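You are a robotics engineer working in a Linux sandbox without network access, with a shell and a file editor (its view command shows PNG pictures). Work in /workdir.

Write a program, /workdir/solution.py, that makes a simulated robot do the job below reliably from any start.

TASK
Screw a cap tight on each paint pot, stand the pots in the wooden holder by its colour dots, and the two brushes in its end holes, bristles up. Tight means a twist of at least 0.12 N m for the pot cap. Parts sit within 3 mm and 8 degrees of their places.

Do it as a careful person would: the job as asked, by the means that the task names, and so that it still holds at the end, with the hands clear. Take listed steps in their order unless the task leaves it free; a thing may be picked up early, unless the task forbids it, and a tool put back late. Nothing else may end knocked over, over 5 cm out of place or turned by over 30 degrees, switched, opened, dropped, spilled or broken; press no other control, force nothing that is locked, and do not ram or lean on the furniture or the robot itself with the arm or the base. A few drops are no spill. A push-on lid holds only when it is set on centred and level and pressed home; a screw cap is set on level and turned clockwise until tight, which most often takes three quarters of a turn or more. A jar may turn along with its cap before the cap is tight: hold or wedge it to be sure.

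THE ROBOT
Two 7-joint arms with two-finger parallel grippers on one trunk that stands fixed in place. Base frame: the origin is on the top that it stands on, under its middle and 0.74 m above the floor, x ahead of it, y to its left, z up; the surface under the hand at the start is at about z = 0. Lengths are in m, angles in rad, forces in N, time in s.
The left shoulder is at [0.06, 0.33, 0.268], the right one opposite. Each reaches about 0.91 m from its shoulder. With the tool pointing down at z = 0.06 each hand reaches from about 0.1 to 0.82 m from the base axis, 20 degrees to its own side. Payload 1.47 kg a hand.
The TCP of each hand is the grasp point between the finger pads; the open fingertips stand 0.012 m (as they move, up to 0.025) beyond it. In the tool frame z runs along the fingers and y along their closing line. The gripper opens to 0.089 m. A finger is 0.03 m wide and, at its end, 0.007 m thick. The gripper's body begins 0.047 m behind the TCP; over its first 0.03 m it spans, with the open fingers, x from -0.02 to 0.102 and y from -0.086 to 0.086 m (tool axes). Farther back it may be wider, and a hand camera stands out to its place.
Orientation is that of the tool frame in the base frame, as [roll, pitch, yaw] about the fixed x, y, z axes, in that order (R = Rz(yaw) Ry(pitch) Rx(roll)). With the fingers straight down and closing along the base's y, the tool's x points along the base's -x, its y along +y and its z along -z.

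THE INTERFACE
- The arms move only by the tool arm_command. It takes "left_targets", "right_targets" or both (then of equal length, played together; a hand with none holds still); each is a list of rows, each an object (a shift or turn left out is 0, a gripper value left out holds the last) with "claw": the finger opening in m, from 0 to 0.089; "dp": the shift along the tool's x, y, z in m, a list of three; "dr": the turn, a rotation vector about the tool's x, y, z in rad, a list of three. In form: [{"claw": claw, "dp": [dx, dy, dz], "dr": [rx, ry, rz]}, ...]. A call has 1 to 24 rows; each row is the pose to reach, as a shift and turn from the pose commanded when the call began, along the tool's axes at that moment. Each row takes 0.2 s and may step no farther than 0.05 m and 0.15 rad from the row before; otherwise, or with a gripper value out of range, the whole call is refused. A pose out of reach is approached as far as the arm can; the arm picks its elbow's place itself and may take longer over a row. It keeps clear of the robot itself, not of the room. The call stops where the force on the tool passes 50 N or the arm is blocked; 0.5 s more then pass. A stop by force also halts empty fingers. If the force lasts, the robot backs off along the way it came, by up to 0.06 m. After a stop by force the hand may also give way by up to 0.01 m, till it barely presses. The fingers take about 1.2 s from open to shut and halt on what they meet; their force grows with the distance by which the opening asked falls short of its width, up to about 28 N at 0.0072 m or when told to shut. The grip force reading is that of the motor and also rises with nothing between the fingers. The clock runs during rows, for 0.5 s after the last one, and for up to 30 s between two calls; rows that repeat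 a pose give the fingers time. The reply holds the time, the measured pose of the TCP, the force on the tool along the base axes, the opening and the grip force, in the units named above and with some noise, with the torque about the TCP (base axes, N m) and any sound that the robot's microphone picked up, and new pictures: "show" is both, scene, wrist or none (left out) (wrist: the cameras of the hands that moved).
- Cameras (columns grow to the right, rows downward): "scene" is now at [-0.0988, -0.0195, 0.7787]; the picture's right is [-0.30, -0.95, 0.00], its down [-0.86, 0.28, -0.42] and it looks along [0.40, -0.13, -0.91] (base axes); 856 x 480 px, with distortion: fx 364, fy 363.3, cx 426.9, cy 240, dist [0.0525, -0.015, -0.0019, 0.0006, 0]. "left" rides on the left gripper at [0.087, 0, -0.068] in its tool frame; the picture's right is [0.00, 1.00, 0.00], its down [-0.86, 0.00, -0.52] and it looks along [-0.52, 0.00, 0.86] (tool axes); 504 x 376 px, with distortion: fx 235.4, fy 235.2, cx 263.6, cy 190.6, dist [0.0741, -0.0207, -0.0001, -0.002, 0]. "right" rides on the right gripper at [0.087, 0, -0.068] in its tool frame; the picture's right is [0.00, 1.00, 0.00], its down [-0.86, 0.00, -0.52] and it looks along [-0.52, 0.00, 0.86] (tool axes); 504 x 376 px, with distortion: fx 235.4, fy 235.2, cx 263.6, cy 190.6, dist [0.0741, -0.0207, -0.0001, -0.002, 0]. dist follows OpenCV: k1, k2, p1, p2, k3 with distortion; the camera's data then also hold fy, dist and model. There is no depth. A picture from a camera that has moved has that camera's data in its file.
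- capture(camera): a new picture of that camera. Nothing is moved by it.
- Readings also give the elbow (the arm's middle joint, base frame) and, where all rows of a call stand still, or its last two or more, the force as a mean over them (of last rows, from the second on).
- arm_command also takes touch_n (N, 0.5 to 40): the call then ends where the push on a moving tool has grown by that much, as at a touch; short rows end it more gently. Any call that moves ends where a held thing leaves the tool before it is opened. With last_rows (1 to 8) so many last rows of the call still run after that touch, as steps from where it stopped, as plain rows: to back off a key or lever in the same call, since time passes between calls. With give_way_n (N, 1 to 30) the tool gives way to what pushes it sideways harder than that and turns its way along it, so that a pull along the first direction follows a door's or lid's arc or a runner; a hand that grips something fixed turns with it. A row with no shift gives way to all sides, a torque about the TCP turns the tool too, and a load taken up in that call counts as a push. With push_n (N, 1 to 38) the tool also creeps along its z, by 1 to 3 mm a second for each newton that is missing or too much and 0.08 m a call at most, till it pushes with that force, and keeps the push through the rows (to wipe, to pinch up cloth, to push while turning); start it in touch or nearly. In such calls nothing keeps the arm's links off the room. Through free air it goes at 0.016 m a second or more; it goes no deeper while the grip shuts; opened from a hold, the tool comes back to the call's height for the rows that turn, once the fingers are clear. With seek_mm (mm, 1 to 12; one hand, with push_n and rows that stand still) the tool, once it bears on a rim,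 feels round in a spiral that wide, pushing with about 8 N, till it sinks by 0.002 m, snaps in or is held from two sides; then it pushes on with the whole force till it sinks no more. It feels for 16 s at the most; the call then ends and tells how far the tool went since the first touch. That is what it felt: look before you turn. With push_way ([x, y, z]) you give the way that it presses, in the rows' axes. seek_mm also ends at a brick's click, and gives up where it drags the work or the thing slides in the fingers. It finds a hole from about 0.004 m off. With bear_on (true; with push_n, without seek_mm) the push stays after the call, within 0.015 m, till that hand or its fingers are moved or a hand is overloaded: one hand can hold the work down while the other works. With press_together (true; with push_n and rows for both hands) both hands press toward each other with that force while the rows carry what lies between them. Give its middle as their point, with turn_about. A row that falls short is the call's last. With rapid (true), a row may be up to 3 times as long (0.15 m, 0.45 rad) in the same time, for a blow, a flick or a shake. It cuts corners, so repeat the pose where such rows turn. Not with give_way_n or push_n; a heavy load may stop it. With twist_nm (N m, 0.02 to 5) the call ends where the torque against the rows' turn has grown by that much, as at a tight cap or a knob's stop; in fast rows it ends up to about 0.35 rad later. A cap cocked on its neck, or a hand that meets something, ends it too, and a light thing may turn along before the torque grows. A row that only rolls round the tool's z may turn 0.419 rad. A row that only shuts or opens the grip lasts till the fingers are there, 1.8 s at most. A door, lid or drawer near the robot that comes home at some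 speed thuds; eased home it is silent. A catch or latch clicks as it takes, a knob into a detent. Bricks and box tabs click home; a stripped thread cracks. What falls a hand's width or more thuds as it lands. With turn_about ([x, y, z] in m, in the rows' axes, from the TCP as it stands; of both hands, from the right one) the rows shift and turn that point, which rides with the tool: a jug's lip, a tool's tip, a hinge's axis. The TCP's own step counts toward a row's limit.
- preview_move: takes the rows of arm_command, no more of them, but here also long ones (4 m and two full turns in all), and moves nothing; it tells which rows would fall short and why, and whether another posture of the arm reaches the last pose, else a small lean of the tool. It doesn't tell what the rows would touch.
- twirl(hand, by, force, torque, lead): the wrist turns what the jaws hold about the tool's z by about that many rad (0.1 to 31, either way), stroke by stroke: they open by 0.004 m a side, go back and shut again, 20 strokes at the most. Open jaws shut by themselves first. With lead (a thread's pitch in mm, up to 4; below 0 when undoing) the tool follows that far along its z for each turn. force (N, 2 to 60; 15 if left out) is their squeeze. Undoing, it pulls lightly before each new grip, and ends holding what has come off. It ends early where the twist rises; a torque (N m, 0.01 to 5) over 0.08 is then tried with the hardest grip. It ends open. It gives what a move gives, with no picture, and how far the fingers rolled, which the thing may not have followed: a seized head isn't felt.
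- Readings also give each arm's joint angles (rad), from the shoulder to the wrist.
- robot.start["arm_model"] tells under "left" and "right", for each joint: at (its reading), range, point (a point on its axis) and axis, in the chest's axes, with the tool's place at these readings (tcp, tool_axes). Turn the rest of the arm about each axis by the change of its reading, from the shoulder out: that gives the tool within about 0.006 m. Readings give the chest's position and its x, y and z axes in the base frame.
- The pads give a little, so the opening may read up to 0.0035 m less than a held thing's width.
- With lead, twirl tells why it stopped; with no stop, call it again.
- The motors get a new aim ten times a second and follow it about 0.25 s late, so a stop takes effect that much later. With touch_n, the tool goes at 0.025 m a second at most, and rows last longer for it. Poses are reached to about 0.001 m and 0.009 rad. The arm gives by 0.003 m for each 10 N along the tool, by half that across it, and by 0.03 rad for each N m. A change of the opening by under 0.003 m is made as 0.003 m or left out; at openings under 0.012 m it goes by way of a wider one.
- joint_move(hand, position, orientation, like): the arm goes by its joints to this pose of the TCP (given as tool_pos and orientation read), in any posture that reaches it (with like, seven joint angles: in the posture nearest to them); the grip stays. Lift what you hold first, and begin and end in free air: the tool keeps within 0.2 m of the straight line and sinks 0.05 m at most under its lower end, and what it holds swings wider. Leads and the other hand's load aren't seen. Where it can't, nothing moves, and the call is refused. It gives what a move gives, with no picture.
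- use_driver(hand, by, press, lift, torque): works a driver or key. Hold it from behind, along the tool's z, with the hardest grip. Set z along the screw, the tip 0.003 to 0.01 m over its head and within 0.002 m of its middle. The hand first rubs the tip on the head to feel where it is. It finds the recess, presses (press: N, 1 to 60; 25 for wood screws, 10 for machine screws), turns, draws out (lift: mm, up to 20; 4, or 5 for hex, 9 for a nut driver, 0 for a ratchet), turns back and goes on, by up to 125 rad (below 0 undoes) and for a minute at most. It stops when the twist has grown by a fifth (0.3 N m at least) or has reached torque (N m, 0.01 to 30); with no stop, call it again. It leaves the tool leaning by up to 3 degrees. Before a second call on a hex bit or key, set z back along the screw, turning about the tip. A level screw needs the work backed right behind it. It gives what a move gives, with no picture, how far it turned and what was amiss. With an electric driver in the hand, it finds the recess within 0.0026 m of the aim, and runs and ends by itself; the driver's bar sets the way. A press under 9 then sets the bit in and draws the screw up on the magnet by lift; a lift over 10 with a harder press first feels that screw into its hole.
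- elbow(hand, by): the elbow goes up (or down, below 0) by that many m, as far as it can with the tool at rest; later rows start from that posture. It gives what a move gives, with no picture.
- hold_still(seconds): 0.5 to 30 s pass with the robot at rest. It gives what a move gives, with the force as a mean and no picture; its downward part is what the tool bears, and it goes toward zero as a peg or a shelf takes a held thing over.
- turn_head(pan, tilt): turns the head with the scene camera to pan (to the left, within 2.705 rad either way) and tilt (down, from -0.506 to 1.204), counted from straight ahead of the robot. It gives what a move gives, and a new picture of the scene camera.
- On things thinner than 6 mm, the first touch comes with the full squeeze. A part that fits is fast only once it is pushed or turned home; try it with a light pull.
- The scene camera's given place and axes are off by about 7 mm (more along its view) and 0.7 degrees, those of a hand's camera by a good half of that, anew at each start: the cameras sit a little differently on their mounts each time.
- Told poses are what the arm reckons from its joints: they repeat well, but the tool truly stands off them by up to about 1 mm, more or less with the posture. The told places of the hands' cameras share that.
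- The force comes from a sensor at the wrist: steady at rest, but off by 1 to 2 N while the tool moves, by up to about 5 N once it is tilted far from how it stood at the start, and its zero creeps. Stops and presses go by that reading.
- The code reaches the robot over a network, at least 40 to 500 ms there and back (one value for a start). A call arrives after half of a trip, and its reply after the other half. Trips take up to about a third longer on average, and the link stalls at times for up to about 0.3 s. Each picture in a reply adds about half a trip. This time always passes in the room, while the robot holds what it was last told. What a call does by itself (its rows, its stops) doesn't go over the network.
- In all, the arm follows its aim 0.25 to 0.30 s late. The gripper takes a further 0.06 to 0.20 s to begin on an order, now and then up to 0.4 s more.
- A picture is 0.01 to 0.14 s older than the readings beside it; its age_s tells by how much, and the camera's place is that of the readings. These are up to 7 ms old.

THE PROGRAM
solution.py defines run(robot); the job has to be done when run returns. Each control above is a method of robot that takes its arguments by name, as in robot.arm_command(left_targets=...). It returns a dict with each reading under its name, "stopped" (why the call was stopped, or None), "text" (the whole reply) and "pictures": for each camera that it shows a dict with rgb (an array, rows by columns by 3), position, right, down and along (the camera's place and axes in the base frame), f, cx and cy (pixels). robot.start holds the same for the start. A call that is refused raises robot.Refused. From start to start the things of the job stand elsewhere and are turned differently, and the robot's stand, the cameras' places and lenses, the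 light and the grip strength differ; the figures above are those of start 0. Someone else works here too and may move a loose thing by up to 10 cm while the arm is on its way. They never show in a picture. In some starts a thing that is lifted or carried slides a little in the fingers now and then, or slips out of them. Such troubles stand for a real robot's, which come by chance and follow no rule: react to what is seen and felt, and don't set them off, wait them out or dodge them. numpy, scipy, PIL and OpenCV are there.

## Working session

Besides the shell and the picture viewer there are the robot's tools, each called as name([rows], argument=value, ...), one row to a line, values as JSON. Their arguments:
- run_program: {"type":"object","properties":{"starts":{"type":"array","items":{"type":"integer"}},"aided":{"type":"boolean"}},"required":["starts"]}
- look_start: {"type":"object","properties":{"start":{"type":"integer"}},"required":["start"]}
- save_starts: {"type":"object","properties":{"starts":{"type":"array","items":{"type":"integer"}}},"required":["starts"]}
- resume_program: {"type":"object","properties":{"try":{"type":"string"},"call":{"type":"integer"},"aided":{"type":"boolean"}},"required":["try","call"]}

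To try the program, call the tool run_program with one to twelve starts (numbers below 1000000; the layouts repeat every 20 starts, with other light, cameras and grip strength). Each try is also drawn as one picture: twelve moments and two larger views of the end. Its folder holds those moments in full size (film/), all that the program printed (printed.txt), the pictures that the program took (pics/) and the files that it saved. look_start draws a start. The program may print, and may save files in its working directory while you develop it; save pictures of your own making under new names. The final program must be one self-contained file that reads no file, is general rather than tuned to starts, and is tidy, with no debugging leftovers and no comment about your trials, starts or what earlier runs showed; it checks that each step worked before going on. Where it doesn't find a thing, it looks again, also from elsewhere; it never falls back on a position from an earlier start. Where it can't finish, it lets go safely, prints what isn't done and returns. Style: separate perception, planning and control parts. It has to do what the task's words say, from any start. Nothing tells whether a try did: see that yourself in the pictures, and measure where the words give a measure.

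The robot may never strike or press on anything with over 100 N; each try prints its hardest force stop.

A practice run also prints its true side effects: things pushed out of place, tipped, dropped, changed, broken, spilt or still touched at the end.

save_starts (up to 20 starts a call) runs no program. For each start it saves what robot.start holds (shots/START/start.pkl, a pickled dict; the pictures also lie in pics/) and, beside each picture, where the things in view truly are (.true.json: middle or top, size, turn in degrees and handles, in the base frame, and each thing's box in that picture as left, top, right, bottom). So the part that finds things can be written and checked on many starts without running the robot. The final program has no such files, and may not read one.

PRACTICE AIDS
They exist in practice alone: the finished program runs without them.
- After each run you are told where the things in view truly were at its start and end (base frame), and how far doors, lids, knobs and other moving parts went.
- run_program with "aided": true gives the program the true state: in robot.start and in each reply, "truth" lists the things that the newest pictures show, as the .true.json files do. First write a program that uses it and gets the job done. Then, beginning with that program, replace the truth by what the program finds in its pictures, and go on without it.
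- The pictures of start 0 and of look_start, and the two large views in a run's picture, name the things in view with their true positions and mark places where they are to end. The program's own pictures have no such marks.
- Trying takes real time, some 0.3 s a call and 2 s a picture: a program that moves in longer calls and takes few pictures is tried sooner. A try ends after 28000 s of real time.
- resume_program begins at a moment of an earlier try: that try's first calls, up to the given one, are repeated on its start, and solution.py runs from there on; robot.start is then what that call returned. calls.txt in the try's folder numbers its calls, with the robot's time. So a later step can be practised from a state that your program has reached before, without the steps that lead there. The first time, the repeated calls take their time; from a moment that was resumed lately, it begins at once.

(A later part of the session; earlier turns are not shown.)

```bash
cd /workdir && cat src/f_chain.py src/g_plan.py
```

```text
# ======================================================================================
# Planning
# ======================================================================================

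OUTWARD = {"left": 1, "right": -1}
OTHER = {"left": "right", "right": "left"}
# The part of each joint's range that plans use, and the zone at its ends that they shun.
JOINT_LOW = np.array([-2.8, -1.3, -2.8, 0.9, -2.8, -0.6, -2.95])
JOINT_HIGH = np.array([2.8, 1.5, 2.8, 3.06, 2.8, 2.8, 2.95])
JOINT_SHUN = np.array([0.5, 0.4, 0.5, 0.4, 0.5, 0.8, 0.7])
WRIST_ROLL = 2.7            # how far the last joint may go in a stroke of screwing
VISE_OPENING = 0.06         # of the fingers round a pot that is held in the air
ARMS_APART = 0.02           # the robot itself keeps its arms about this much farther apart than the spheres below
JUMP_HEIGHT = 0.17          # moves by the joints begin and end at least this high
HEAD_POST = [Solid(level_pose(0, 0, 0.04), (0.057, 0.057, 0.045), cylinder=True),
             Solid(level_pose(-0.03, 0, 0.098), (0.11, 0.032, 0.018)),
             Solid(level_pose(0, 0, 0.45), (0.045, 0.045, 0.35), cylinder=True)]
WALL_BESIDE_MAT = 0.33      # on the right there is a wall, on the left a neighbour's low things
HAND_BODY = np.array([(0.0, y, -0.072, 0.03) for y in (-0.058, -0.03, 0.0, 0.03, 0.058)]
                     + [(0.05, 0.0, -0.08, 0.033), (0.085, 0.0, -0.078, 0.033)]
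                     + [(0.0, 0.0, z, 0.055) for z in (-0.11, -0.15, -0.2, -0.25)])
FOREARM = np.array([(share, 0.06) for share in (0.0, 0.25, 0.5, 0.75, 1.0)])      # share of its length, radius
UPPER_ARM = np.array([(0.0, -0.01, 0.058), (0.45, 0.0, 0.055), (0.7, 0.0, 0.055), (0.95, 0.0, 0.055)]
                     + [(share, 0.07, 0.052) for share in (0.0, 0.2, 0.4)])     # share, offset to the side, radius
FINGERS_BULK = np.array([(0.0, y, z, 0.025) for y in (-0.035, 0.035) for z in (-0.03, 0.0)])


def hand_spheres(opening):
    """The hand as spheres (x, y, z, radius) in the tool's frame; the fingers are points."""
    fingers = [(x, side * (opening / 2 + out), fingertip(opening) - behind, 0.0)
               for side in (1, -1) for behind in (0.0, 0.012, 0.024, 0.04, 0.06)
               for out in (0.0, finger_thickness(behind)) for x in np.linspace(-1, 1, 5) * FINGER_HALF_WIDTH]
    return np.r_[fingers, HAND_BODY]


def load_spheres(shape, grip):
    heights = np.linspace(-0.5, 0.5, 2 + int(shape.length / 0.02)) * shape.length
    points = (heights[:, None, None] * UP + shape.radius * spokes(10)).reshape(-1, 3)
    return np.c_[grip.place(points), np.zeros(len(points))]


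class Chain:
    """The kinematics of one arm; all methods work on many postures at once."""

    def __init__(self, start, side):
        model = start["arm_model"][side]
        chest = Pose(np.array(start["chest position"]), np.array(start["chest axes"]).T)
        self.zero = np.array(model["at"])
        self.pivots = chest.place(np.array(model["point"]))
        self.spindles = unit(np.array(model["axis"]) @ chest.axes.T)
        self.tool = chest @ Pose(np.array(model["tcp"]), np.array(model["tool_axes"]).T)
        self.shoulder = self.pivots[0]
        self.column = [Solid(level_pose(*at_height(self.shoulder, height / 2)), (radius, radius, height / 2), True)
                       for radius, height in ((0.066, 0.02), (0.056, 0.33))]

    def forward(self, joints):
        """The tool's positions and axes, and a point on and the direction of each joint's axis."""
        shift, spin = np.zeros((len(joints), 3)), np.tile(np.eye(3), (len(joints), 1, 1))
        pivots, spindles = [], []
        for pivot, spindle, angles in zip(self.pivots, self.spindles, (joints - self.zero).T):
            pivots.append(spin @ pivot + shift)
            spindles.append(spin @ spindle)
            spin = spin @ Rotation.from_rotvec(np.outer(angles, spindle)).as_matrix()
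            shift = pivots[-1] - spin @ pivot
        return spin @ self.tool.pos + shift, spin @ self.tool.axes, np.stack(pivots, 1), np.stack(spindles, 1)

    def poses(self, joints):
        return [Pose(*pose) for pose in zip(*self.forward(np.array(joints))[:2])]

    def solve(self, tools, seeds, free_elbow=False):
        """The joint angles near the seeds for these tool poses, and which of them were reached."""
        pos, axes = stacked(tools)
        joints = np.array(seeds, float)
        for _ in range(30):
            at, facing, pivots, spindles = self.forward(joints)
            miss = np.c_[pos - at, 0.15 * np.cross(facing, axes, axis=1).sum(2)]
            reached = (np.linalg.norm(miss, axis=1) < 1e-4) & (np.sum(facing * axes, (1, 2)) > 2)
            if reached.all():
                break
            rates = np.concatenate([np.cross(spindles, at[:, None] - pivots), 0.3 * spindles], 2)
            rates[:, 2] *= free_elbow
            step = (rates @ np.linalg.solve(rates.transpose(0, 2, 1) @ rates + 1e-4 * np.eye(6), miss[..., None]))[..., 0]
            joints += step / np.maximum(np.abs(step).max(1, keepdims=True) / 0.4, 1)
        return joints, reached

    def posture(self, tools):
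        """For each tool pose the easiest posture with the elbow up, and its strain (infinite if there is none)."""
        pos, axes = stacked(tools)
        wrist = pos - 0.25 * axes[:, :, 2] - self.shoulder
        trials = []
        for forearm_roll in (0.0, 1.7, -1.7) if np.min(-axes[:, 2, 2]) < 0.8 else (0.0,):
            seeds = np.tile([0.0, 0.0, 0.0, 2.3, forearm_roll, 1.0, 0.0], (len(tools), 1))
            seeds[:, 0] = self.spindles[0, 2] * np.arctan2(wrist[:, 1], wrist[:, 0])
            _, facing, _, spindles = self.forward(seeds)
            sine = np.einsum("nij,ni->n", np.cross(facing[:, :, :2], axes[:, :, :2], axis=1), spindles[:, 6])
            seeds[:, 6] = np.arctan2(sine, np.sum(facing[:, :, :2] * axes[:, :, :2], (1, 2)))
            joints, reached = self.solve(tools, seeds)
            joints = wrap(joints)
            trials.append((joints, np.where(reached, self.strain(joints), np.inf)))
        joints, strain = (np.array(part) for part in zip(*trials))
        best = strain.argmin(0), range(len(tools))
        return joints[best], strain[best]

    @staticmethod
    def strain(joints):
        margin = np.minimum(joints - JOINT_LOW, JOINT_HIGH - joints)
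        stretch = np.maximum(joints[..., 1], 0.0)
        strain = np.sum(ramp(margin, JOINT_SHUN, 0.0) ** 2, -1) + 0.05 * np.abs(joints[..., 4]) + 0.8 * stretch ** 2
        return np.where(margin.min(-1) > 0, strain, np.inf)

    def spheres(self, joints, on_tool):
        """Centres and radii of spheres that cover the hand, the forearm and, last, the upper arm."""
        pos, axes, pivots, spindles = self.forward(joints)
        shoulder, elbow, wrist = pivots[:, 1], pivots[:, 3], pivots[:, 5]
        links = ([wrist + share * (elbow - wrist) for share, _ in FOREARM]
                 + [shoulder + share * (pivots[:, 2] - shoulder) + out * spindles[:, 1] for share, out, _ in UPPER_ARM])
        centres = np.concatenate([pos[:, None] + on_tool[:, :3] @ axes.transpose(0, 2, 1), np.stack(links, 1)], 1)
        return centres, np.r_[on_tool[:, 3], FOREARM[:, -1], UPPER_ARM[:, -1]]


@dataclass(eq=False)
class Reach:
    """A tool pose that one arm can take."""
    side: str
    tool: Pose
    joints: np.ndarray
    cost: float
    opening: float
    detour: float = 0.0      # the cost of getting there from the arm's present posture
    sweep: float = 0.0       # how far the hand can turn clockwise from there


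def cheapest(reaches, what):
    best = min(reaches, key=lambda reach: reach.cost + reach.detour, default=None)
    if best is None or not np.isfinite(best.cost):
        raise Setback(f"there is no way to {what}")
    return best


def can(plan, *arguments):
    """Whether a plan can be made."""
    try:
        plan(*arguments)
    except Setback:
        return False
    return True


def raised(pose, height):
    """The pose, lifted to a height if it is lower."""
    return pose.shifted(max(0.0, height - pose.pos[2]) * UP)


def drawn_back(tool, height):
    """The tool pose, raised to a height: along its own axis if the fingers point down more than sideways."""
    way = tool.z / tool.z[2] if tool.z[2] < -0.6 else UP
    return tool.shifted(max(0.0, height - tool.pos[2]) * way)


def filled_in(postures):
    """Close-set postures along a path on which the joints turn evenly from one posture to the next."""
    return np.concatenate([np.linspace(a, b, 2 + int(np.abs(b - a).sum() / 0.06)) for a, b in zip(postures, postures[1:])])


class Planner:
    """Chooses hands, grasps and paths. It reads the world and the arms' readings, and moves nothing."""

    def __init__(self, start, world, arms):
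        self.world, self.arms = world, arms
        self.chains = {side: Chain(start, side) for side in arms}
        self.failed = []         # reaches that were tried in vain
        self.parks = {}
        self.choose_parks()

    def choose_parks(self):
        """Where each hand waits: ahead of its shoulder and, once the mat is known, well beside that."""
        for side, chain in self.chains.items():
            beside = OUTWARD[side] * (self.world.mat.pose.pos[1] - chain.shoulder[1]) + 0.46 if self.world.mat else 0.0
            place = chain.shoulder + 0.28 * X + OUTWARD[side] * np.clip(beside, 0.06, 0.24) * Y
            tool = Pose(at_height(place, 0.25), hand_axes(0.0))
            self.parks[side] = Reach(side, tool, chain.posture([tool])[0][0], 0.0, WIDE_OPEN)

    # ----- clearances

    def gaps(self, side, joints, on_tool, other_joints, without=()):
        """For each posture: the least gap to the ground, and the least gap to anything else."""
        centres, radii = self.chains[side].spheres(joints, on_tool)
        world, other = self.world, self.chains[OTHER[side]]
        if world.mat is None:
            return np.full((2, len(joints)), 1.0)
        gap = np.full(centres.shape[:2], 1.0)
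        for solid in world.solids(without) + world.rests + HEAD_POST + other.column:
            gap = np.minimum(gap, solid.distance(centres))
        x, y, z = np.moveaxis(world.mat.pose.local(centres), -1, 0)
        beside = MAT_SIZE[1] / 2 + WALL_BESIDE_MAT
        gap = np.minimum.reduce([gap, MAT_SIZE[0] / 2 - x, y + beside, np.maximum(beside - y, z - 0.15)])
        (others,), other_radii = other.spheres(other_joints[None], np.r_[HAND_BODY, FINGERS_BULK])
        other_radii[-len(FOREARM) - len(UPPER_ARM):] += ARMS_APART
        for centre, radius in zip(others, other_radii):
            gap = np.minimum(gap, np.linalg.norm(centres - centre, axis=-1) - radius)
        hand = slice(len(on_tool))
        for solid in self.chains[side].column:
            gap[:, hand] = np.minimum(gap[:, hand], solid.distance(centres[:, hand]))
        for index in range(-len(UPPER_ARM), 0):
            to_link = np.linalg.norm(centres[:, hand] - centres[:, [index]], axis=-1) - radii[index]
            gap[:, hand] = np.minimum(gap[:, hand], to_link)
        return (world.ground_gap(centres) - radii).min(1), (gap - radii).min(1)

    def appraise(self, side, tools, opening, without=()):
        """A Reach for each tool pose, which is entered from above; the other arm is taken to be parked."""
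        chain, hand = self.chains[side], hand_spheres(opening)
        joints, cost = chain.posture(tools)
        for share in (0.0, 0.2, 0.55, 1.0):
            live = np.flatnonzero(np.isfinite(cost))
            if len(live):
                poses = [drawn_back(tools[i], tools[i].pos[2] + share * (JUMP_HEIGHT - tools[i].pos[2])) for i in live]
                above, reached = chain.solve(poses, joints[live])
                ground, gap = self.gaps(side, above, hand, self.parks[OTHER[side]].joints, without)
                free = reached & np.isfinite(chain.strain(above)) & (ground > 0.001) & (gap > 0.001)
                cost[live] += np.where(free, 0.7 * ramp(gap, 0.012, 0.0) ** 2, np.inf)
        for old in self.failed:
            pos, axes = stacked(tools)
            alike = ramp(np.sum(axes * old.tool.axes, (1, 2)), 2.2, 3.0) * (np.linalg.norm(pos - old.tool.pos, axis=1) < 0.03)
            cost += (old.side == side) * 0.8 * alike
        detours = 0.03 * np.abs(joints - self.arms[side].joints).sum(1)
        return [Reach(side, tool, angles, price + (math.pi - tool.tilt), opening, detour)
                for tool, angles, price, detour in zip(tools, joints, cost, detours)]

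    # ----- taking and placing

    def grasps(self, thing):
        """Ways to take a thing: (lean against its axis, tool pose, cost of the hold)."""
        shape, tip = thing.shape, fingertip(thing.shape.width)
        frame = Pose.along(thing.pose.pos + shape.held.mean() * thing.pose.z, thing.pose.z)
        contacts = np.array([(x, 0.0, tip - depth) for x in (0.0, 0.008, -0.008)
                             for depth in (0.009, 0.007, 0.0045, 0.003, 0.0015)])
        tips = np.array([(x, side * (shape.width / 2 + out), tip) for side in (1, -1) for out in (0.0, 0.013)
                         for x in np.linspace(-1, 1, 7) * FINGER_HALF_WIDTH])
        band = np.arange(*(shape.held - shape.held.mean()), 0.0005)
        for lean in np.radians((65, 75) if shape is BRUSH else (0, 15, -15, 30, -30, 45, -45, 60)):
            line = contacts[:, None] + band[:, None] * hand_axes(0.0, lean)[2]
            on_pad = 0.0005 * np.sum((line[..., 2] < tip) & (np.abs(line[..., 0]) < 0.0135), 1)
            weakness = 2 * ramp(on_pad, 0.013, 0.0) + 40 * np.abs(contacts[:, 0]) + 10 * (contacts[:, 2] - contacts[0, 2])
            for azimuth in np.radians(range(0, 360, 15)):
                axes = frame.axes @ hand_axes(azimuth, lean)
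                if axes[2, 2] > -math.cos(math.radians(80 if shape is BRUSH else 50)) or abs(axes[2, 1]) > 0.55:
                    continue
                origins = frame.pos - contacts @ axes.T
                points = origins[:, None] + tips @ axes.T
                gap = np.min([self.world.ground_gap(points), self.world.holder.solid.distance(points),
                              (points - thing.foot) @ thing.pose.z], (0, 2))
                costs = np.where((gap > 0.0015) & (on_pad > 0.004), weakness, np.inf)
                if np.isfinite(costs.min()):
                    yield lean, Pose(origins[costs.argmin()], axes), costs.min()

    def placings(self, side, shape, grip, seat):
        """Reaches that put a thing, held so, on a seat."""
        target = seat.pose_for(shape).shifted(0.002 * UP * (seat.depth == 0))
        tools = [target.turned(spin * target.z) @ grip.inverse() for spin in np.radians(range(0, 360, 15))]
        without = [seat.host] if isinstance(seat.host, Thing) else []
        return self.appraise(side, tools, shape.width + 0.012, without)

    def transfer(self, thing, seat):
        """The best Reach to take a thing with, so that the same hand can put it on a seat.

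        A close fit needs a cap or pot that was measured standing level, and a hand whose camera sees past it.
        """
        grasps = list(self.grasps(thing))
        if seat.depth and thing.shape is not BRUSH:
            grasps = [grasp for grasp in grasps if abs(grasp[0]) < 0.3 and thing.pose.tilt < 0.1]
        choices = []
        for side, spare in itertools.product(self.arms if grasps else (), (0.018, 0.009)):
            picks = self.appraise(side, [tool for _, tool, _ in grasps], thing.shape.width + spare, [thing])
            places = {}
            for (lean, tool, weakness), pick in zip(grasps, picks):
                if np.isfinite(pick.cost):
                    if lean not in places:
                        places[lean] = self.placings(side, thing.shape, tool.inverse() @ thing.pose, seat)
                    pick.cost += weakness + 0.4 * (spare < 0.01) + min(
                        place.cost + 0.08 * abs(place.joints[6] - pick.joints[6]) for place in places[lean])
                    choices.append(pick)
        return cheapest(choices, f"move the {thing}")

    def free_seats(self, shape, axis=UP):
        """A few places on the mat with room round them, handiest first."""
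        mat = self.world.mat
        middles = mat.pose.place(
            level_grid((0.035 - MAT_SIZE[0] / 2, mat.leaflet_foot - 0.03), (-0.24, 0.24), 0.0, 0.01).reshape(-1, 3))
        middles[:, 2] += shape.reach_down(axis)
        points = middles + np.linspace(-0.5, 0.5, 7)[:, None, None] * shape.length * axis
        room = np.min([solid.distance(points).min(0) for solid in self.world.solids() + self.world.rests], 0)
        awkward = sum(np.abs(np.linalg.norm((middles - chain.shoulder)[:, :2], axis=1) - 0.42) for chain in self.chains.values())
        merit = np.where(room > shape.radius + 0.012, np.minimum(room, 0.06) - 0.1 * awkward, -np.inf)
        for _ in range(4):
            best = middles[merit.argmax()]
            if np.isfinite(merit.max()):
                yield Seat(mat, mat.pose.local(best - shape.length / 2 * axis), axis=tuple(axis))
            merit[np.linalg.norm(middles - best, axis=1) < 0.06] = -np.inf

    def relay(self, thing):
        """A free seat to which a thing can be taken and at which it is easier to take; upright, if that can be."""
        lying = [heading(azimuth) for azimuth in np.radians((0, 90, -90, 180))]
        for axis in lying[:3] if thing.shape is BRUSH else [UP] + lying * (thing.pose.tilt > 1.8):
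            for seat in self.free_seats(thing.shape, axis):
                if can(self.transfer, thing, seat):
                    return seat
        raise Setback(f"there is no way to move the {thing}")

    # ----- screwing

    def windings(self, side, pos, without, longest):
        """Reaches from which a hand, fingers down round a cap at `pos`, can turn clockwise."""
        step = math.radians(10)
        ring = self.appraise(side, [Pose(pos, hand_axes(-step * i)) for i in range(36)], CAP.width + 0.008, without)
        for first, start in enumerate(ring):
            worst = start.cost
            for count in range(1, int(longest / step) + 1):
                last, now = ring[(first + count - 1) % 36], ring[(first + count) % 36]
                worst = max(worst, now.cost)
                if not np.isfinite(worst) or max(abs(now.joints[6]), abs(last.joints[6])) > WRIST_ROLL:
                    break
                cost = worst + 0.2 * start.cost + longest / (count * step)
                yield Reach(side, start.tool, start.joints, cost, start.opening, start.detour, count * step)

    def screwing(self, pot):
        """The best Reach to screw down the cap of a standing pot from."""
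        shape = POTS[pot.name, pot.stage or Stage.CAPPED]
        pos = pot.foot + (shape.length / 2 + shape.held[0] - 0.002 + fingertip(CAP.width)) * UP
        return cheapest([reach for side in self.arms for reach in self.windings(side, pos, [pot], 3.3)],
                        f"turn the cap of the {pot}")

    def vise(self, side, pot, grip):
        """Where one hand holds a pot by its cap, in the air, so that the other can take its body from the side."""
        for height in (0.16, 0.19, 0.22):
            foot = np.array([0.27, 0.05 * OUTWARD[side], height])
            if np.isfinite(self.steadying(OTHER[side], foot, 0.0).cost):
                pos = foot + (grip.pos[2] + pot.shape.length / 2) * UP
                return cheapest(self.windings(side, pos, [], 1.6), f"hold up the {pot}")
        raise Setback(f"there is no room to tighten the {pot}")

    def steadying(self, side, foot, back):
        """The Reach that takes a pot's body from the side, below the other hand's fingers, or stands `back` from it."""
        axes = hand_axes(OUTWARD[side] * math.pi / 2, math.radians(-80))
        tool = Pose(foot + 0.010 * UP - (0.012 + back) * axes[:, 2], axes)
        return self.appraise(side, [tool], VISE_OPENING)[0]

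    # ----- looking and travelling

    def viewpoint(self, side, point, azimuth):
        """The Reach, fingers down over a point, with the camera as near to an azimuth as can be; None if there is none."""
        offsets = (0.0, 0.3, -0.3, 0.6, -0.6)
        reaches = self.appraise(side, [Pose(point, hand_axes(azimuth + offset)) for offset in offsets], WIDE_OPEN)
        return next((reach for reach in reaches if reach.cost < 1.5), None)

    def route(self, side, goal, goal_joints, lowest):
        """A clear path that rises to at least `lowest`, swings over, and comes down to the goal.

        Returns the postures of the swing, between which the joints turn evenly.
        """
        arm, chain = self.arms[side], self.chains[side]
        on_tool = hand_spheres(arm.opening)
        if arm.load:
            on_tool = np.r_[on_tool, load_spheres(arm.load.thing.shape, arm.load.grip)]

        def gaps(postures):
            return np.minimum(*self.gaps(side, filled_in(postures), on_tool, self.arms[OTHER[side]].joints))

        start, end = chain.solve([arm.tool, goal], [arm.joints, goal_joints])[0]
        heights = [lowest] + [height for height in np.arange(0.11, 0.33, 0.035) if height > lowest]
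        trials = []
        for detour, height in itertools.product((None, 0 * X, -0.05 * X, 0.05 * X), heights):
            ends = [drawn_back(arm.tool, height), drawn_back(goal, height)]
            (first,), up = chain.solve(ends[:1], [arm.joints], free_elbow=True)
            (last,), over = chain.solve(ends[1:], [end])
            stops, midway = [first, last], True
            if detour is not None:
                middle = Pose((ends[0].pos + ends[1].pos) / 2 + detour, chain.poses([(first + last) / 2])[0].axes)
                (via,), midway = chain.solve([middle], [(first + last) / 2])
                stops.insert(1, via)
            if up and over and midway:
                rise, across, descent = (gaps(leg) for leg in ([start, first], stops, [last, end]))
                if rise.min() > min(0.002, rise[0]) - 0.001 and descent.min() > 0.0:
                    if across.min() > 0.012:
                        return stops
                    trials.append((across.min(), stops))
        widest = max((gap for gap, _ in trials), default=0.0)
        if widest < 0.002:
            raise Setback("there is no clear path")
        return next(stops for gap, stops in trials if gap > widest - 0.002)
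```

```bash
cd /workdir && cat src/h_arm.py src/j_job.py dbg.py
```

```text
# ======================================================================================
# Control
# ======================================================================================


@dataclass
class Load:
    """A thing in a hand: its pose in the tool's frame, and the place that it was taken from."""
    thing: Thing
    grip: Pose
    origin: Seat
    measured: bool = False   # whether a picture has shown the grip yet


def rows_along(poses, step, angle=0.13):
    """Evenly spaced poses along a path, without its first."""
    rows = [max(norm(b.pos - a.pos) / step, turn_between(a, b) / angle) + 1e-9 for a, b in zip(poses, poses[1:])]
    marks = np.r_[0.0, np.cumsum(rows)]
    places = np.interp(np.linspace(0, marks[-1], math.ceil(marks[-1]) + 1)[1:], marks, range(len(poses)))
    legs = np.minimum(places.astype(int), len(poses) - 2)
    return [between(poses[leg], poses[leg + 1], place - leg) for leg, place in zip(legs, places)]


class Rig:
    """The robot's controls and its latest readings."""

    def __init__(self, robot):
        self.robot, self.reading = robot, robot.start
        self.arms = {side: Arm(self, side) for side in OUTWARD}
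        self.scene_mount = np.zeros(6)

    def call(self, control, **arguments):
        try:
            reply = getattr(self.robot, control)(**arguments)
        except self.robot.Refused as refusal:
            raise Setback(f"{control} was refused: {refusal}") from refusal
        if "left_tool_pos" in reply:
            self.reading = reply
        return reply

    def look(self):
        return View(self.call("capture", camera="scene")["pictures"]["scene"], self.scene_mount)


class Arm:
    """One arm with its hand and camera. `aim` is the pose last commanded."""

    def __init__(self, rig, side):
        self.rig, self.side = rig, side
        self.aim = self.tool
        self.load, self.shut = None, False
        self.mount = np.zeros(6)
        self._tool_from_camera = self._camera(rig.reading["pictures"][side]).inverse() @ self.tool

    def _read(self, name):
        return np.array(self.rig.reading[f"{self.side}_{name}"], float)

    @staticmethod
    def _camera(picture):
        axes = Rotation.from_matrix(np.array([picture[k] for k in ("right", "down", "along")]).T).as_matrix()
        return Pose(np.array(picture["position"], float), axes)

    @property
    def tool(self):
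        return Pose(self._read("tool_pos"), Rotation.from_euler("xyz", self._read("orientation")).as_matrix())

    @property
    def joints(self):
        return self._read("joint angles")

    @property
    def opening(self):
        return float(self._read("grip_width"))

    def twist_about(self, point):
        """The torque on the tool about the vertical through a point."""
        return float((self._read("moment") + np.cross(self.tool.pos - point, self._read("wrist_force")))[2])

    def look(self):
        picture = self.rig.call("capture", camera=self.side)["pictures"][self.side]
        return View(picture, self.mount, self._camera(picture) @ self._tool_from_camera, self.opening)

    def command(self, rows, **options):
        return self.rig.call("arm_command", **{f"{self.side}_targets": rows}, **options)

    def follow(self, poses, **options):
        """Plays poses, one a row. Returns False if a touch or a twist, asked for in the options, ended it."""
        while poses:
            count = 1 + sum(1 for _ in itertools.takewhile(lambda pose: turn_between(self.aim, pose) < 2.9, poses[1:24]))
            steps = [self.aim.inverse() @ pose for pose in poses[:count]]
            reply = self.command([{"dp": step.pos.tolist(), "dr": turn_of(step.axes).tolist()} for step in steps], **options)
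            self.aim, poses = poses[count - 1], poses[count:]
            if not self._arrived(reply, bool(options)):
                return False
        return True

    def _arrived(self, reply, may_stop):
        stopped = reply["stopped"]
        short = "out of reach" in reply["text"] or norm(self.tool.pos - self.aim.pos) > 0.012
        if stopped or short:
            self.aim = self.tool
        if self.load and not self.holds(self.load.thing.shape):
            raise Setback(f"the {self.load.thing} slipped out of the fingers")
        if "left the tool" in (stopped or ""):
            raise Setback(f"what the {self.side} hand held has slipped")
        if (stopped and not may_stop) or (short and not stopped):
            raise Setback(f"the {self.side} arm did not get there: {stopped or 'out of reach'}")
        return not stopped

    def move(self, *poses, step=0.035, **options):
        """Goes along straight lines."""
        return self.follow(rows_along([self.aim, *poses], step), **options)

    def corrected(self, goal):
        """The aim that brings the tool to a goal if it stays as far off its aim as it is now."""
        return goal @ (self.tool.inverse() @ self.aim)

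    def jump(self, goal, joints):
        """Goes by the joints, into this posture."""
        reply = self.rig.call("joint_move", hand=self.side, position=goal.pos.tolist(), like=joints.tolist(),
                              orientation=Rotation.from_matrix(goal.axes).as_euler("xyz").tolist())
        self.aim = goal
        self._arrived(reply, False)

    def feel_down(self):
        """Presses lightly downward and feels round for a hole."""
        self.command([{}, {}], push_n=6.0, seek_mm=4.0, push_way=(-self.tool.axes[2]).tolist())
        self.aim = self.tool

    def hang(self):
        """How far the fingertips, or what they hold, reach under the TCP."""
        points = hand_spheres(self.opening)[:-len(HAND_BODY)]
        if self.load:
            points = np.r_[points, load_spheres(self.load.thing.shape, self.load.grip)]
        return float(-np.min(points[:, :3] @ self.tool.axes[2]))

    def open(self, opening):
        self.load, self.shut = None, False
        if abs(self.opening - opening) > 0.002:
            self.command([{"claw": float(min(opening, WIDE_OPEN))}])

    def holds(self, shape):
        return -0.0035 < self.opening - shape.width < 0.002

    def clasp(self, shape):
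        self.shut = True
        self.command([{"claw": 0.0}])
        if self.opening > shape.width + 0.002:
            self.command([{}, {}])
        if not self.holds(shape):
            raise Setback(f"the {self.side} fingers shut to {self.opening:.4f} m, not on what was meant")


class Job:
    """Works through the task's steps in their order, and starts from a fresh survey after any setback."""

    TRIES = 6                # for one step
    PATIENCE = 24            # setbacks in all

    def __init__(self, robot):
        self.worker = Worker(robot)
        self.world = self.worker.world
        self.tight = set()       # paints whose cap was felt to be tight
        self.tries = Counter()

    def run(self):
        troubled = False
        for _ in range(self.PATIENCE):
            step = "look at the kit"
            try:
                if troubled:
                    self.worker.recover()
                troubled = False
                self.worker.survey()
                self.tight &= {pot.name for pot in self.world.things if pot.stage}
                if self.next_step() is None:
                    break
                while (todo := self.next_step()) is not None:
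                    step, action = todo
                    self.tries[step] += 1
                    print(step)
                    action()
            except Setback as setback:
                print(f"setback while trying to {step}: {setback}")
                troubled = True
        self.finish()

    def steps(self):
        """What is left to do, in order, as (name, action); the action is None while a thing for it is missing."""
        world = self.world
        pots = {paint: next(iter(world.named(paint)), None) for paint in world.holder.paints}
        for paint, pot in pots.items():
            if not pot or pot.stage == Stage.OPEN:
                yield f"cap the {paint} pot", pot and world.named("cap") and partial(self.cap, pot)
            if paint not in self.tight:
                yield f"tighten the {paint} pot", pot and pot.stage and partial(self.tighten, pot)
        for (paint, pot), socket in zip(pots.items(), SOCKETS):
            seat = Seat.in_holder(world.holder, socket)
            if not (pot and seat.holds(pot)):
                yield f"stand the {paint} pot in the holder", pot and paint in self.tight and partial(self.stand, pot, seat)
        seats = [Seat.in_holder(world.holder, hole) for hole in END_HOLES]
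        loose = [brush for brush in world.named("brush") if not any(seat.holds(brush) for seat in seats)]
        for end, seat in zip(("first", "second"), seats):
            if not any(seat.holds(brush) for brush in world.named("brush")):
                brush = min(loose, key=lambda brush: norm(brush.pose.pos - seat.pose_for(BRUSH).pos), default=None)
                yield f"stand a brush in the {end} end hole", brush and partial(self.stand, brush, seat)

    def next_step(self):
        return next(((name, action) for name, action in self.steps() if action and self.tries[name] < self.TRIES), None)

    def make_ready(self, pot):
        """Moves a pot that does not stand where a hand can turn its cap."""
        for _ in range(2):
            if pot.pose.tilt > 0.15 or (pot.stage != Stage.CAPPED and not can(self.worker.planner.screwing, pot)):
                self.worker.set_aside(pot)

    def cap(self, pot):
        self.make_ready(pot)
        caps = self.world.named("cap")
        pots = [other for other in self.world.things if other.stage == Stage.OPEN]
        distances = np.array([[norm(cap.pose.pos - other.pose.pos) for cap in caps] for other in pots])
        pairs = dict(zip(*linear_sum_assignment(distances ** 2)))
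        cap = caps[pairs.get(pots.index(pot), distances[pots.index(pot)].argmin())]
        self.worker.move_thing(cap, Seat.on_pot(pot))
        self.world.things.remove(cap)
        pot.restage(Stage.CAPPED)

    def tighten(self, pot):
        self.make_ready(pot)
        self.worker.screw_tight(pot)
        self.tight.add(pot.name)

    def stand(self, thing, seat):
        self.worker.move_thing(thing, seat)

    def finish(self):
        try:
            self.worker.recover()
        except Setback as setback:
            print(f"the hands could not be parked: {setback}")
        left = [name for name, _ in self.steps()] if self.world.holder else ["the whole job"]
        print("not done: " + "; ".join(left) if left else "all done")


def run(robot):
    Job(robot).run()
# ---- dev patch
import time as _t, traceback as _tb, pickle as _pk
np.set_printoptions(precision=1,suppress=True,linewidth=200)
_S={'rig':None,'truth':None,'n':0,'depth':0,'pic':-1,'rec':[],'calls':[]}
def _now(): return _S['rig'].reading['time'] if _S['rig'] else 0
_F=[]
def _log(*a):
    if not _F: _F.append(open('log.txt','w'))
    _print('%6.1f #%d'%(_now(),_S['n']),'  '*_S['depth'],*a,flush=True,file=_F[0])
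import builtins as _b
_print=_b.print
def print(*a):
    _log('>>>',*a)
    if not str(a[0]).startswith(('cap the','tighten the','stand ')): _print('%.0f'%_now(),str(a[0])[:900 if 'Trace' in str(a[0]) else 170],flush=True)
_call=Rig.call
def _c(self,control,**k):
    _S['rig']=self; r=_call(self,control,**k); _S['n']+=1
    if control in('capture','turn_head'): _S['pic']+=1
    if r.get('truth'): _S['truth']=r['truth']
    _S['calls'].append((control,_S['pic'],{x:y for x,y in r.items() if x not in('pictures','text') and (x!='truth' or control=='capture')}))
    if r.get('stopped') and 'changed by as' not in r['stopped']: _log('stop',control,r['stopped'][:150])
    if 'out of reach' in r['text']: _log('TEXT',r['text'][:400].replace('\n',' | '))
    for l in r['text'].split('\n'):
        if any(w in l for w in('sound','heard','thud','crack','click')): _log('SOUND',l[:150])
    return r
Rig.call=_c
def _err(th,pose=None):
    pose=pose or th.pose
    if not _S['truth']: return ''
    key={'cap':'cap','brush':'brush'}.get(th.name,'paint pot'); c=pose.pos
    if th.name in PAINTS: c=pose.pos+(0.02195-th.shape.length/2)*pose.z
    T=[x for x in _S['truth'] if key in x['name']]
    if not T: return 'no truth'
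    x=min(T,key=lambda x:norm(np.array(x['centre'])-c)); s='err %s tilt %s'%((c-np.array(x['centre']))*1e3,x.get('tilt'))
    C=[y for y in _S['truth'] if 'cap' in y['name'] and norm(np.subtract(y['centre'],x['centre']))<0.03]
    return s+(' capz %.0f'%(1e3*norm(np.subtract(C[0]['centre'],x['centre']))) if th.stage and C else '')
def _th(t): return '%s%s %s t%.0f %s'%(t,'' if t.stage is None else int(t.stage),t.pose.pos*1e3,np.degrees(t.pose.tilt),_err(t))
def _rd(r): return f"{r.side[0]} {r.tool.pos*1e3} az{math.degrees(azimuth_of(r.tool.axes[:,0])):.0f} tilt{180-math.degrees(r.tool.tilt):.0f} c{r.cost:.2f} o{r.opening*1e3:.0f} q{r.joints}"
def _wrap(cls,name,before=None,after=None):
    f=getattr(cls,name)
    def g(self,*a,**k):
        if before: _log(name,before(self,*a,**k))
        _S['depth']+=bool(before)
        try: r=f(self,*a,**k)
        finally: _S['depth']-=bool(before)
        if after: _log(name+':',after(self,r,*a,**k))
        return r
    setattr(cls,name,g)
def _P(p): return (p.pos,p.axes)
def _V(v): return dict(pic=v._pic,pos=v.pos,axes=v.axes,tool=v.tool and _P(v.tool),opening=v.opening)
def _T(t): return (t.name,_P(t.pose),t.stage and int(t.stage)) if t.stage!=0 else (t.name,_P(t.pose),0)
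def _W(w): return dict(mat=(_P(w.mat.pose),w.mat.leaflet_foot),holder=(_P(w.holder.pose),w.holder.paints),things=[_T(t) for t in w.things],rests=[(_P(s.pose),s.half) for s in w.rests])
_vi=View.__init__
def _vinit(self,*a,**k): _vi(self,*a,**k); self._pic=_S['pic']
View.__init__=_vinit
def _record(cls,name,f):
    o=getattr(cls,name)
    def g(self,*a): _S['rec'].append(dict(what=name,n=_S['n'],truth=_S['truth'],**f(self,*a))); return o(self,*a)
    setattr(cls,name,g)
_record(World,'track',lambda w,v,it,sc=():dict(view=_V(v),world=_W(w),item=w.things.index(it) if isinstance(it,Thing) else None,screens=[(_P(s.pose),s.half) for s in sc]))
_record(World,'track_holder',lambda w,v,spot,sc:dict(view=_V(v),world=_W(w),spot=spot,screens=[(_P(s.pose),s.half) for s in sc]))
_record(World,'take_stock',lambda w,vs:dict(views=[_V(v) for v in vs],world=_W(w)))
_giv=grip_in_view
def grip_in_view(view,shape,grip,measured):
    _S['rec'].append(dict(what='grip',n=_S['n'],truth=_S['truth'],view=_V(view),grip=_P(grip),measured=measured,shape='cap' if shape is CAP else 'brush' if shape is BRUSH else [(k[0],int(k[1])) for k,s in POTS.items() if s is shape][0]))
    g=_giv(view,shape,grip,measured)
    if norm(g.pos-grip.pos)>0.002 or angle_between(g.z,grip.z)>0.07: _log('SLID',(g.pos-grip.pos)*1e3,'%.0f deg'%np.degrees(angle_between(g.z,grip.z)))
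    if g is grip and not measured: _log('UNSEEN')
    return g
def _stock(w,r,*a): return 'holder %s %.1f\n'%(w.holder.pose.pos*1e3,np.degrees(azimuth_of(w.holder.pose.axes[:,0])))+'\n'.join('         '+_th(t) for t in w.things)
_wrap(World,'take_stock',None,_stock)
_wrap(World,'track',None,lambda w,r,v,it,*a:'p%d '%v._pic+(_th(it) if isinstance(it,Thing) else 'holder %s %.2f'%(it.pose.pos*1e3,np.degrees(azimuth_of(it.pose.axes[:,0])))))
_wrap(World,'track_holder',None,lambda w,r,v,*a:'p%d %s %.2f'%(v._pic,w.holder.pose.pos*1e3,np.degrees(azimuth_of(w.holder.pose.axes[:,0]))))
_wrap(Worker,'_calibrate',None,lambda w,r,*a:'mounts %s %s %s mat %s %.3f'%(w.arms['left'].mount*1e3,w.arms['right'].mount*1e3,w.rig.scene_mount*1e3,w.world.mat.pose.pos*1e3,w.world.mat.leaflet_foot))
_wrap(Worker,'travel',lambda w,r,g=None:_rd(r))
_wrap(Worker,'check_load',None,lambda w,r,arm:'p%d grip %s z %s %s'%(r._pic,arm.load.grip.pos*1e3,np.degrees(arm.load.grip.z),_th(arm.load.thing)))
_wrap(Arm,'clasp',None,lambda a,r,s:'%s %.4f tool %s'%(a.side,a.opening,a.tool.pos*1e3))
_wrap(Worker,'lower',None,lambda w,r,arm,seat,n:'%s off %s'%(r,(np.array(_S['calls'][-1 if r else -2][2][arm.side+'_tool_pos'])-w.seated_tool(arm,seat).pos)*1e3))
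_wrap(Worker,'feel_in',None,lambda w,r,arm,seat:'%s off %s'%(r,(arm.tool.pos-w.seated_tool(arm,seat).pos)*1e3))
_tw=Arm.twist_about
_TW=[]
def _twa(self,p): r=_tw(self,p); _TW.append(r); return r
Arm.twist_about=_twa
def _tws(*a):
    x=np.reshape(_TW,(-1,2))*[1,-1]; x=(x-x[0])*100; _TW.clear(); return ' '.join('%.0f/%.0f'%tuple(p) for p in x[1:])
_wrap(Worker,'tighten',None,_tws)
for _n in ('survey','run_down','recover','set_aside','unload','withdraw'):
    _wrap(Worker,_n,lambda *a,**k:'')
_run=run
def run(robot):
    t=_t.process_time()
    try: _run(robot)
    except Exception: print(_tb.format_exc())
    _log('cpu %.1f'%(_t.process_time()-t))
    _pk.dump(dict(rec=_S['rec'],calls=_S['calls']),open('rec.pkl','wb'))
```

```bash
cd /workdir && cat src/i_work.py
```

```text
SAFE_HEIGHT = 0.075         # whatever is this high clears any pot
TIGHT_TWIST = 0.25          # N m, twice what the task asks for
# Offsets at which a close fit is tried in turn; x lies towards the camera, the way it judges worst.
NUDGES = 0.0015 * np.array([0 * X, 0 * X, X, -X, Y, -Y])


class Worker:
    """The skills. Each one checks what it did, and raises Setback if that is not as it should be."""

    def __init__(self, robot):
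        self.rig = Rig(robot)
        self.arms = self.rig.arms
        self.world = World()
        self.planner = Planner(robot.start, self.world, self.arms)
        self.calibrated = False
        self.latest = None       # the Reach last made for

    # ----- getting about

    def travel(self, reach, goal=None):
        """Brings an arm to a Reach, or to a goal near it. Big changes of posture go by the joints."""
        arm, chain, goal = self.arms[reach.side], self.planner.chains[reach.side], goal or reach.tool
        self.latest = reach
        far = np.abs(arm.joints - reach.joints).max() > 0.7
        by_joints = (far and not arm.load) or angle_between(arm.tool.z, goal.z) > 0.8
        lowest = JUMP_HEIGHT if by_joints else SAFE_HEIGHT + arm.hang() if apart(arm.tool.pos, goal.pos) > 0.03 else 0.0
        stops = self.planner.route(arm.side, goal, reach.joints, lowest)
        if not by_joints:
            arm.move(*[arm.corrected(pose) for pose in (*chain.poses(filled_in(stops)), goal)])
            return
        poses = chain.poses(stops)
        if arm.aim.pos[2] < poses[0].pos[2] - 0.003:
            arm.move(poses[0])
        for pose, joints in zip(poses[1:], stops[1:]):
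            arm.jump(pose, joints)
        if goal.pos[2] < arm.aim.pos[2] - 0.003:
            arm.move(goal)

    def park(self, side):
        park = self.planner.parks[side]
        if norm(self.arms[side].tool.pos - park.tool.pos) > 0.01 or turn_between(self.arms[side].tool, park.tool) > 0.1:
            self.travel(park)

    def employ(self, reach, goal=None):
        """Parks the other arm and brings this one, empty, to a Reach or to a goal near it."""
        self.park(OTHER[reach.side])
        try:
            self.travel(reach, goal)
        except Setback:
            self.park(reach.side)
            self.travel(reach, goal)
        return self.arms[reach.side]

    # ----- looking

    def survey(self):
        """Looks at the whole kit, with the scene camera and from several sides with the hands' cameras."""
        world = self.world
        for side in self.arms:
            self.park(side)
        scene = self.rig.look() if self.calibrated else self._find_kit()
        views = {side: self._tour(side, self._holder_stops(side)) for side in self.arms}
        if not self.calibrated:
            scene, views = self._calibrate(scene, views)
        views = [*views["left"], *views["right"]]
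        holder = Holder.find(views, world.mat, world.holder.paints)
        if holder is None or holder.refit(views, 0.002) < 0.35:
            raise Setback("the holder was not found")
        world.shift_holder(holder.pose)
        world.take_stock(views + [scene])
        for side in self.arms:
            if world.missing():
                views += self._tour(side, self._outer_stops(side))
                world.take_stock(views + [scene])

    def _find_kit(self):
        for gaze in (None, (0.0, 1.1), (-0.5, 1.0), (0.5, 1.0)):
            if gaze:
                self.rig.call("turn_head", pan=gaze[0], tilt=gaze[1])
            scene = self.rig.look()
            mat = Mat.find([scene])
            holder = mat and Holder.find([scene], mat)
            if holder:
                self.world.mat, self.world.holder = mat, holder
                return scene
        raise Setback("the mat with the holder was not found")

    def _holder_stops(self, side):
        low = 0.21 if self.calibrated else 0.15
        stops = ((0.0, 0.13, 0.21, 0.9), (-0.04, 0.0, low, -0.3), (0.0, 0.12, 0.21, -1.6), (0.02, -0.01, low, -2.9))
        return [(at_height(self.world.holder.pose.pos + x * X + OUTWARD[side] * y * Y, z), OUTWARD[side] * azimuth)
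                for x, y, z, azimuth in stops]

    def _outer_stops(self, side):
        stops = ((-0.2, 0.08, 0.0), (-0.14, 0.22, 0.0), (0.0, 0.27, 1.6), (-0.02, 0.2, -1.6))
        return [(at_height(self.world.mat.pose.place(np.array([x, OUTWARD[side] * y, 0.0])), 0.24), OUTWARD[side] * azimuth)
                for x, y, azimuth in stops]

    def _tour(self, side, stops):
        views = []
        for point, azimuth in stops:
            reach = self.planner.viewpoint(side, point, azimuth)
            if reach:
                views.append(self.employ(reach).look())
        return views

    def _calibrate(self, scene, views):
        """Finds how the three cameras sit on their mounts; returns the pictures corrected for it."""
        world, rough = self.world, self.world.holder
        for side, arm in self.arms.items():
            mount = hand_camera_mount(views[side], world.mat, rough) if len(views[side]) > 2 else None
            if mount is None:
                raise Setback(f"the {side} hand's camera could not be set against the holder")
            arm.mount, views[side] = mount, [view.remounted(mount) for view in views[side]]
        close = [*views["left"], *views["right"]]
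        mat, holder = Mat.find(close), Holder.find(close, world.mat)
        if not (mat and holder):
            raise Setback("the mat with the holder was not found")
        world.mat, world.holder = mat, holder
        self.rig.scene_mount = scene_camera_mount(scene, [mat, holder], rough.pose.pos - holder.pose.pos)
        self.planner.choose_parks()
        self.calibrated = True
        return scene.remounted(self.rig.scene_mount), views

    def check_load(self, arm):
        """Measures anew how a thing sits in the fingers; returns the picture."""
        view, load = arm.look(), arm.load
        load.grip, load.measured = grip_in_view(view, load.thing.shape, load.grip, load.measured), True
        load.thing.pose = view.tool @ load.grip
        return view

    # ----- taking and placing

    def take(self, thing, plan):
        """Shuts a hand on a thing, after a close look; `plan` gives the Reach for the thing as it is known."""
        reach = plan()
        for _ in range(4):
            tips = reach.tool.place(hand_spheres(reach.opening)[:, :3])[:, 2].min()
            rise = max(SAFE_HEIGHT, thing.pose.pos[2] + thing.shape.reach_down(-thing.pose.z) + 0.02) - tips
            arm = self.employ(reach, drawn_back(reach.tool, reach.tool.pos[2] + rise))
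            arm.open(reach.opening)
            self.world.track(arm.look(), thing)
            last, reach = reach, plan()
            if (reach.side == last.side and abs(reach.opening - last.opening) < 0.001
                    and apart(reach.tool.pos, last.tool.pos) < 0.012 and turn_between(reach.tool, last.tool) < 0.3):
                break
        else:
            raise Setback(f"the {thing} does not stay put")
        goal = arm.corrected(reach.tool)
        arm.move(drawn_back(goal, arm.aim.pos[2] - 0.008))
        if not arm.move(goal, step=0.01, touch_n=3.0) and arm.tool.pos[2] > reach.tool.pos[2] + 0.002:
            raise Setback(f"the fingers met something on the way to the {thing}")
        arm.clasp(thing.shape)
        return arm, reach

    def lift(self, arm, thing):
        """Lifts what the fingers are shut on, and looks how it hangs."""
        grip, mat = arm.tool.inverse() @ thing.pose, self.world.mat
        origin = Seat(mat, mat.pose.local(thing.foot), axis=tuple(thing.pose.z))
        arm.load = Load(thing, grip.shifted(-(grip.pos + thing.shape.held.mean() * grip.z)[1] * Y), origin)
        self.world.things.remove(thing)
        arm.move(arm.aim.shifted(0.04 * UP), step=0.02)
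        self.check_load(arm)

    def place(self, arm, seat):
        """Puts the thing in a hand on a seat and lets go of it."""
        thing = arm.load.thing
        for nudge in NUDGES if seat.depth else NUDGES[:2]:
            self.bring_over(arm, seat)
            if self.lower(arm, seat, turn(azimuth_of(arm.tool.axes[:, 0]) * UP) @ nudge):
                break
        else:
            if seat.host is not self.world.holder or not self.feel_in(arm, seat):
                raise Setback(f"the {thing} does not go home")
        thing.pose = seat.pose_for(thing.shape)
        self.world.things.append(thing)
        self.let_go(arm, thing.shape.width + 0.012)

    def seated_tool(self, arm, seat):
        """The tool pose at which the thing in the hand is on the seat."""
        held, target = arm.tool @ arm.load.grip, seat.pose_for(arm.load.thing.shape)
        return arm.tool.turned(swing(held.z, target.z), held.pos).shifted(target.pos - held.pos)

    def bring_over(self, arm, seat):
        """Brings the thing in a hand just over a seat's rim, by pictures that show both."""
        load, on_mat = arm.load, seat.host is self.world.mat
        for looks in range(8):
            goal = self.seated_tool(arm, seat).shifted((seat.depth + 0.004) * UP)
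            off, too_high = apart(goal.pos, arm.tool.pos), arm.tool.pos[2] - goal.pos[2]
            if off > 0.015 or turn_between(goal, arm.tool) > 0.12 or too_high > 0.04:
                reach = cheapest(self.planner.placings(arm.side, load.thing.shape, load.grip, seat), f"set down the {load.thing}")
                self.travel(reach, reach.tool.shifted((seat.depth + 0.022) * UP))
            elif looks and (on_mat or (off < 0.002 and abs(too_high) < 0.003)):
                return
            elif looks:
                way = [arm.corrected(pose) for pose in (raised(goal, arm.tool.pos[2] - 0.008), goal)]
                if not arm.move(*way, step=0.005, touch_n=5.0):
                    raise Setback(f"the {load.thing} met something over its place")
            view = self.check_load(arm)
            if seat.host is self.world.holder:
                self.world.track_holder(view, seat.foot, [load.thing.solid])
            elif not on_mat:
                self.world.track(view, seat.host, [load.thing.solid])
        raise Setback(f"the {load.thing} could not be lined up")

    def lower(self, arm, seat, nudge):
        """Lowers the thing until it bears, and tells whether it is home; if not, raises it again."""
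        goal = self.seated_tool(arm, seat).shifted(nudge)
        way = [arm.corrected(goal.shifted(height * UP)) for height in (seat.depth + 0.003, -0.006)]
        push = 8.0 if seat.host is self.world.holder else 4.0        # a pot's chamfer needs a push to guide it in
        touched = not arm.move(*way, step=0.003 if seat.depth else 0.004, touch_n=push)
        if touched and arm.tool.pos[2] < goal.pos[2] + (0.003 if isinstance(seat.host, Thing) else 0.005):
            return True
        arm.move(arm.corrected(raised(arm.tool, goal.pos[2] + seat.depth + 0.004)))
        return False

    def feel_in(self, arm, seat):
        """Finds a hole in the holder by touch, and tells whether the thing is home."""
        self.bring_over(arm, seat)
        goal = self.seated_tool(arm, seat)
        if not arm.move(arm.corrected(goal), step=0.003, touch_n=2.0):
            arm.feel_down()
        return arm.tool.pos[2] < goal.pos[2] + 0.005

    def let_go(self, arm, opening):
        """Opens the fingers and draws them back."""
        arm.open(opening)
        back = arm.aim.shifted(-0.03 * arm.aim.z)
        arm.move(back, back.shifted(0.02 * UP), step=0.02)

    def carry(self, thing, seat):
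        arm, _ = self.take(thing, partial(self.planner.transfer, thing, seat))
        self.lift(arm, thing)
        self.place(arm, seat)

    def set_aside(self, thing):
        self.carry(thing, self.planner.relay(thing))

    def move_thing(self, thing, seat):
        """Takes a thing to a seat; by way of free places on the mat if no hand can do it in one go."""
        for other in self.world.in_the_way(thing, seat):
            self.set_aside(other)
        for _ in range(3):
            if not can(self.planner.transfer, thing, seat):
                self.set_aside(thing)
        self.carry(thing, seat)

    # ----- screwing

    def screw_tight(self, pot):
        """Runs a pot's cap down where the pot stands, then tightens it while the other hand holds the pot."""
        arm = self.run_down(pot)
        self.lift(arm, pot)
        turner = self.planner.vise(arm.side, pot, arm.load.grip)
        self.travel(turner)
        pot.pose = arm.tool @ arm.load.grip
        helper = self.arms[OTHER[arm.side]]
        helper.open(VISE_OPENING)
        self.travel(self.planner.steadying(helper.side, pot.foot, 0.11))
        self.check_load(arm)
        if pot.pose.tilt > 0.1 or apart(pot.pose.pos, arm.tool.pos) > 0.005:
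            raise Setback(f"the {pot} hangs askew in the fingers")
        standoff = helper.aim
        try:
            hold = helper.corrected(self.planner.steadying(helper.side, pot.foot, 0.0).tool)
            helper.move(hold.shifted(-0.05 * hold.z), step=0.02)
            if not helper.move(hold, step=0.01, touch_n=4.0):
                raise Setback(f"the second hand met something on the way to the {pot}")
            self.tighten(pot, arm, helper, turner.sweep)
        finally:
            helper.open(VISE_OPENING)
            helper.move(standoff)
        self.park(helper.side)
        self.place(arm, arm.load.origin)

    @staticmethod
    def stroke(start, sweep, step):
        """Poses that turn the hand clockwise and follow the thread."""
        return [start.turned(-angle * UP).shifted(-angle * THREAD_LEAD * UP)
                for angle in np.linspace(0, sweep, math.ceil(sweep / step) + 1)]

    def run_down(self, pot):
        """Turns a cap, stroke by stroke, until it is seen to be most of the way down; returns the arm that holds it."""
        turned = 0.0
        while turned < 2.5 * math.tau:
            arm, reach = self.take(pot, partial(self.planner.screwing, pot))
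            start, top = arm.aim, arm.tool.pos[2]
            pressing = start.shifted(-0.004 * UP)        # this keeps the pot from turning along
            arm.follow(self.stroke(pressing, reach.sweep, 0.14), twist_nm=TIGHT_TWIST)
            arm.move(Pose(start.pos - (top - arm.tool.pos[2]) * UP, arm.aim.axes))
            if pot.stage >= Stage.NEARLY_DOWN:
                pot.restage(Stage.SCREWED)
                return arm
            self.let_go(arm, reach.opening)
            turned += reach.sweep
        raise Setback(f"the cap of the {pot} does not go down its thread")

    def tighten(self, pot, arm, helper, longest):
        """The helper takes the pot's body; the cap is turned in small steps until both wrists feel the twist."""
        def twists():
            return np.array([arm.twist_about(pot.pose.pos), -helper.twist_about(pot.pose.pos)])

        start, rest = arm.aim, twists()
        helper.clasp(POTS[pot.name, Stage.OPEN])
        for _ in range(50):
            twist, left = min(twists() - rest), longest - turn_between(start, arm.aim)
            if twist >= TIGHT_TWIST:
                return
            if left < 0.1:
                self.take_again(arm, start)
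            else:
                arm.follow(self.stroke(arm.aim, min(0.06 + 0.9 * (TIGHT_TWIST - max(twist, 0.0)), left), 0.06)[1:])
        raise Setback(f"the cap of the {pot} does not come tight")

    @staticmethod
    def take_again(arm, start):
        """Lets go of the cap of a pot that the other hand holds, turns back to the start of a stroke, and takes it again."""
        load = arm.load
        arm.open(VISE_OPENING)
        try:
            arm.move(Pose(arm.aim.pos, start.axes))
        finally:
            arm.clasp(CAP)
            arm.load = load

    # ----- after a setback

    def recover(self):
        """Notes what was tried in vain, puts down what a hand still holds, and gets both hands clear."""
        if self.latest:
            self.planner.failed.append(self.latest)
        for arm in sorted(self.arms.values(), key=lambda arm: arm.load is not None):
            if arm.load:
                self.unload(arm)
            self.withdraw(arm)

    def unload(self, arm):
        """Puts a thing down where it was taken, or else on a free place, or else right below."""
        shape = arm.load.thing.shape
        for seat in [arm.load.origin, *self.planner.free_seats(shape, X if shape is BRUSH else UP)]:
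            if arm.load and arm.holds(shape):
                with suppress(Setback):
                    self.place(arm, seat)
        held, arm.load = arm.load and arm.opening > 0.004, None
        if held:
            with suppress(Setback):
                arm.move(Pose(at_height(arm.aim.pos, 0.0), arm.aim.axes), step=0.005, touch_n=3.0)

    def withdraw(self, arm):
        """Parks an empty hand; where no path is found or the arm balks, it first edges away."""
        if arm.shut:
            arm.open(arm.opening + 0.008)
        park = self.planner.parks[arm.side]
        for way in (-arm.tool.z, UP, unit(park.tool.pos - arm.tool.pos), UP):
            if arm.tool.pos[2] > 0.12:
                with suppress(Setback):
                    return self.park(arm.side)
            with suppress(Setback):
                arm.move(arm.aim.shifted(0.05 * way), step=0.01, touch_n=5.0)
        arm.jump(park.tool, park.joints)
```

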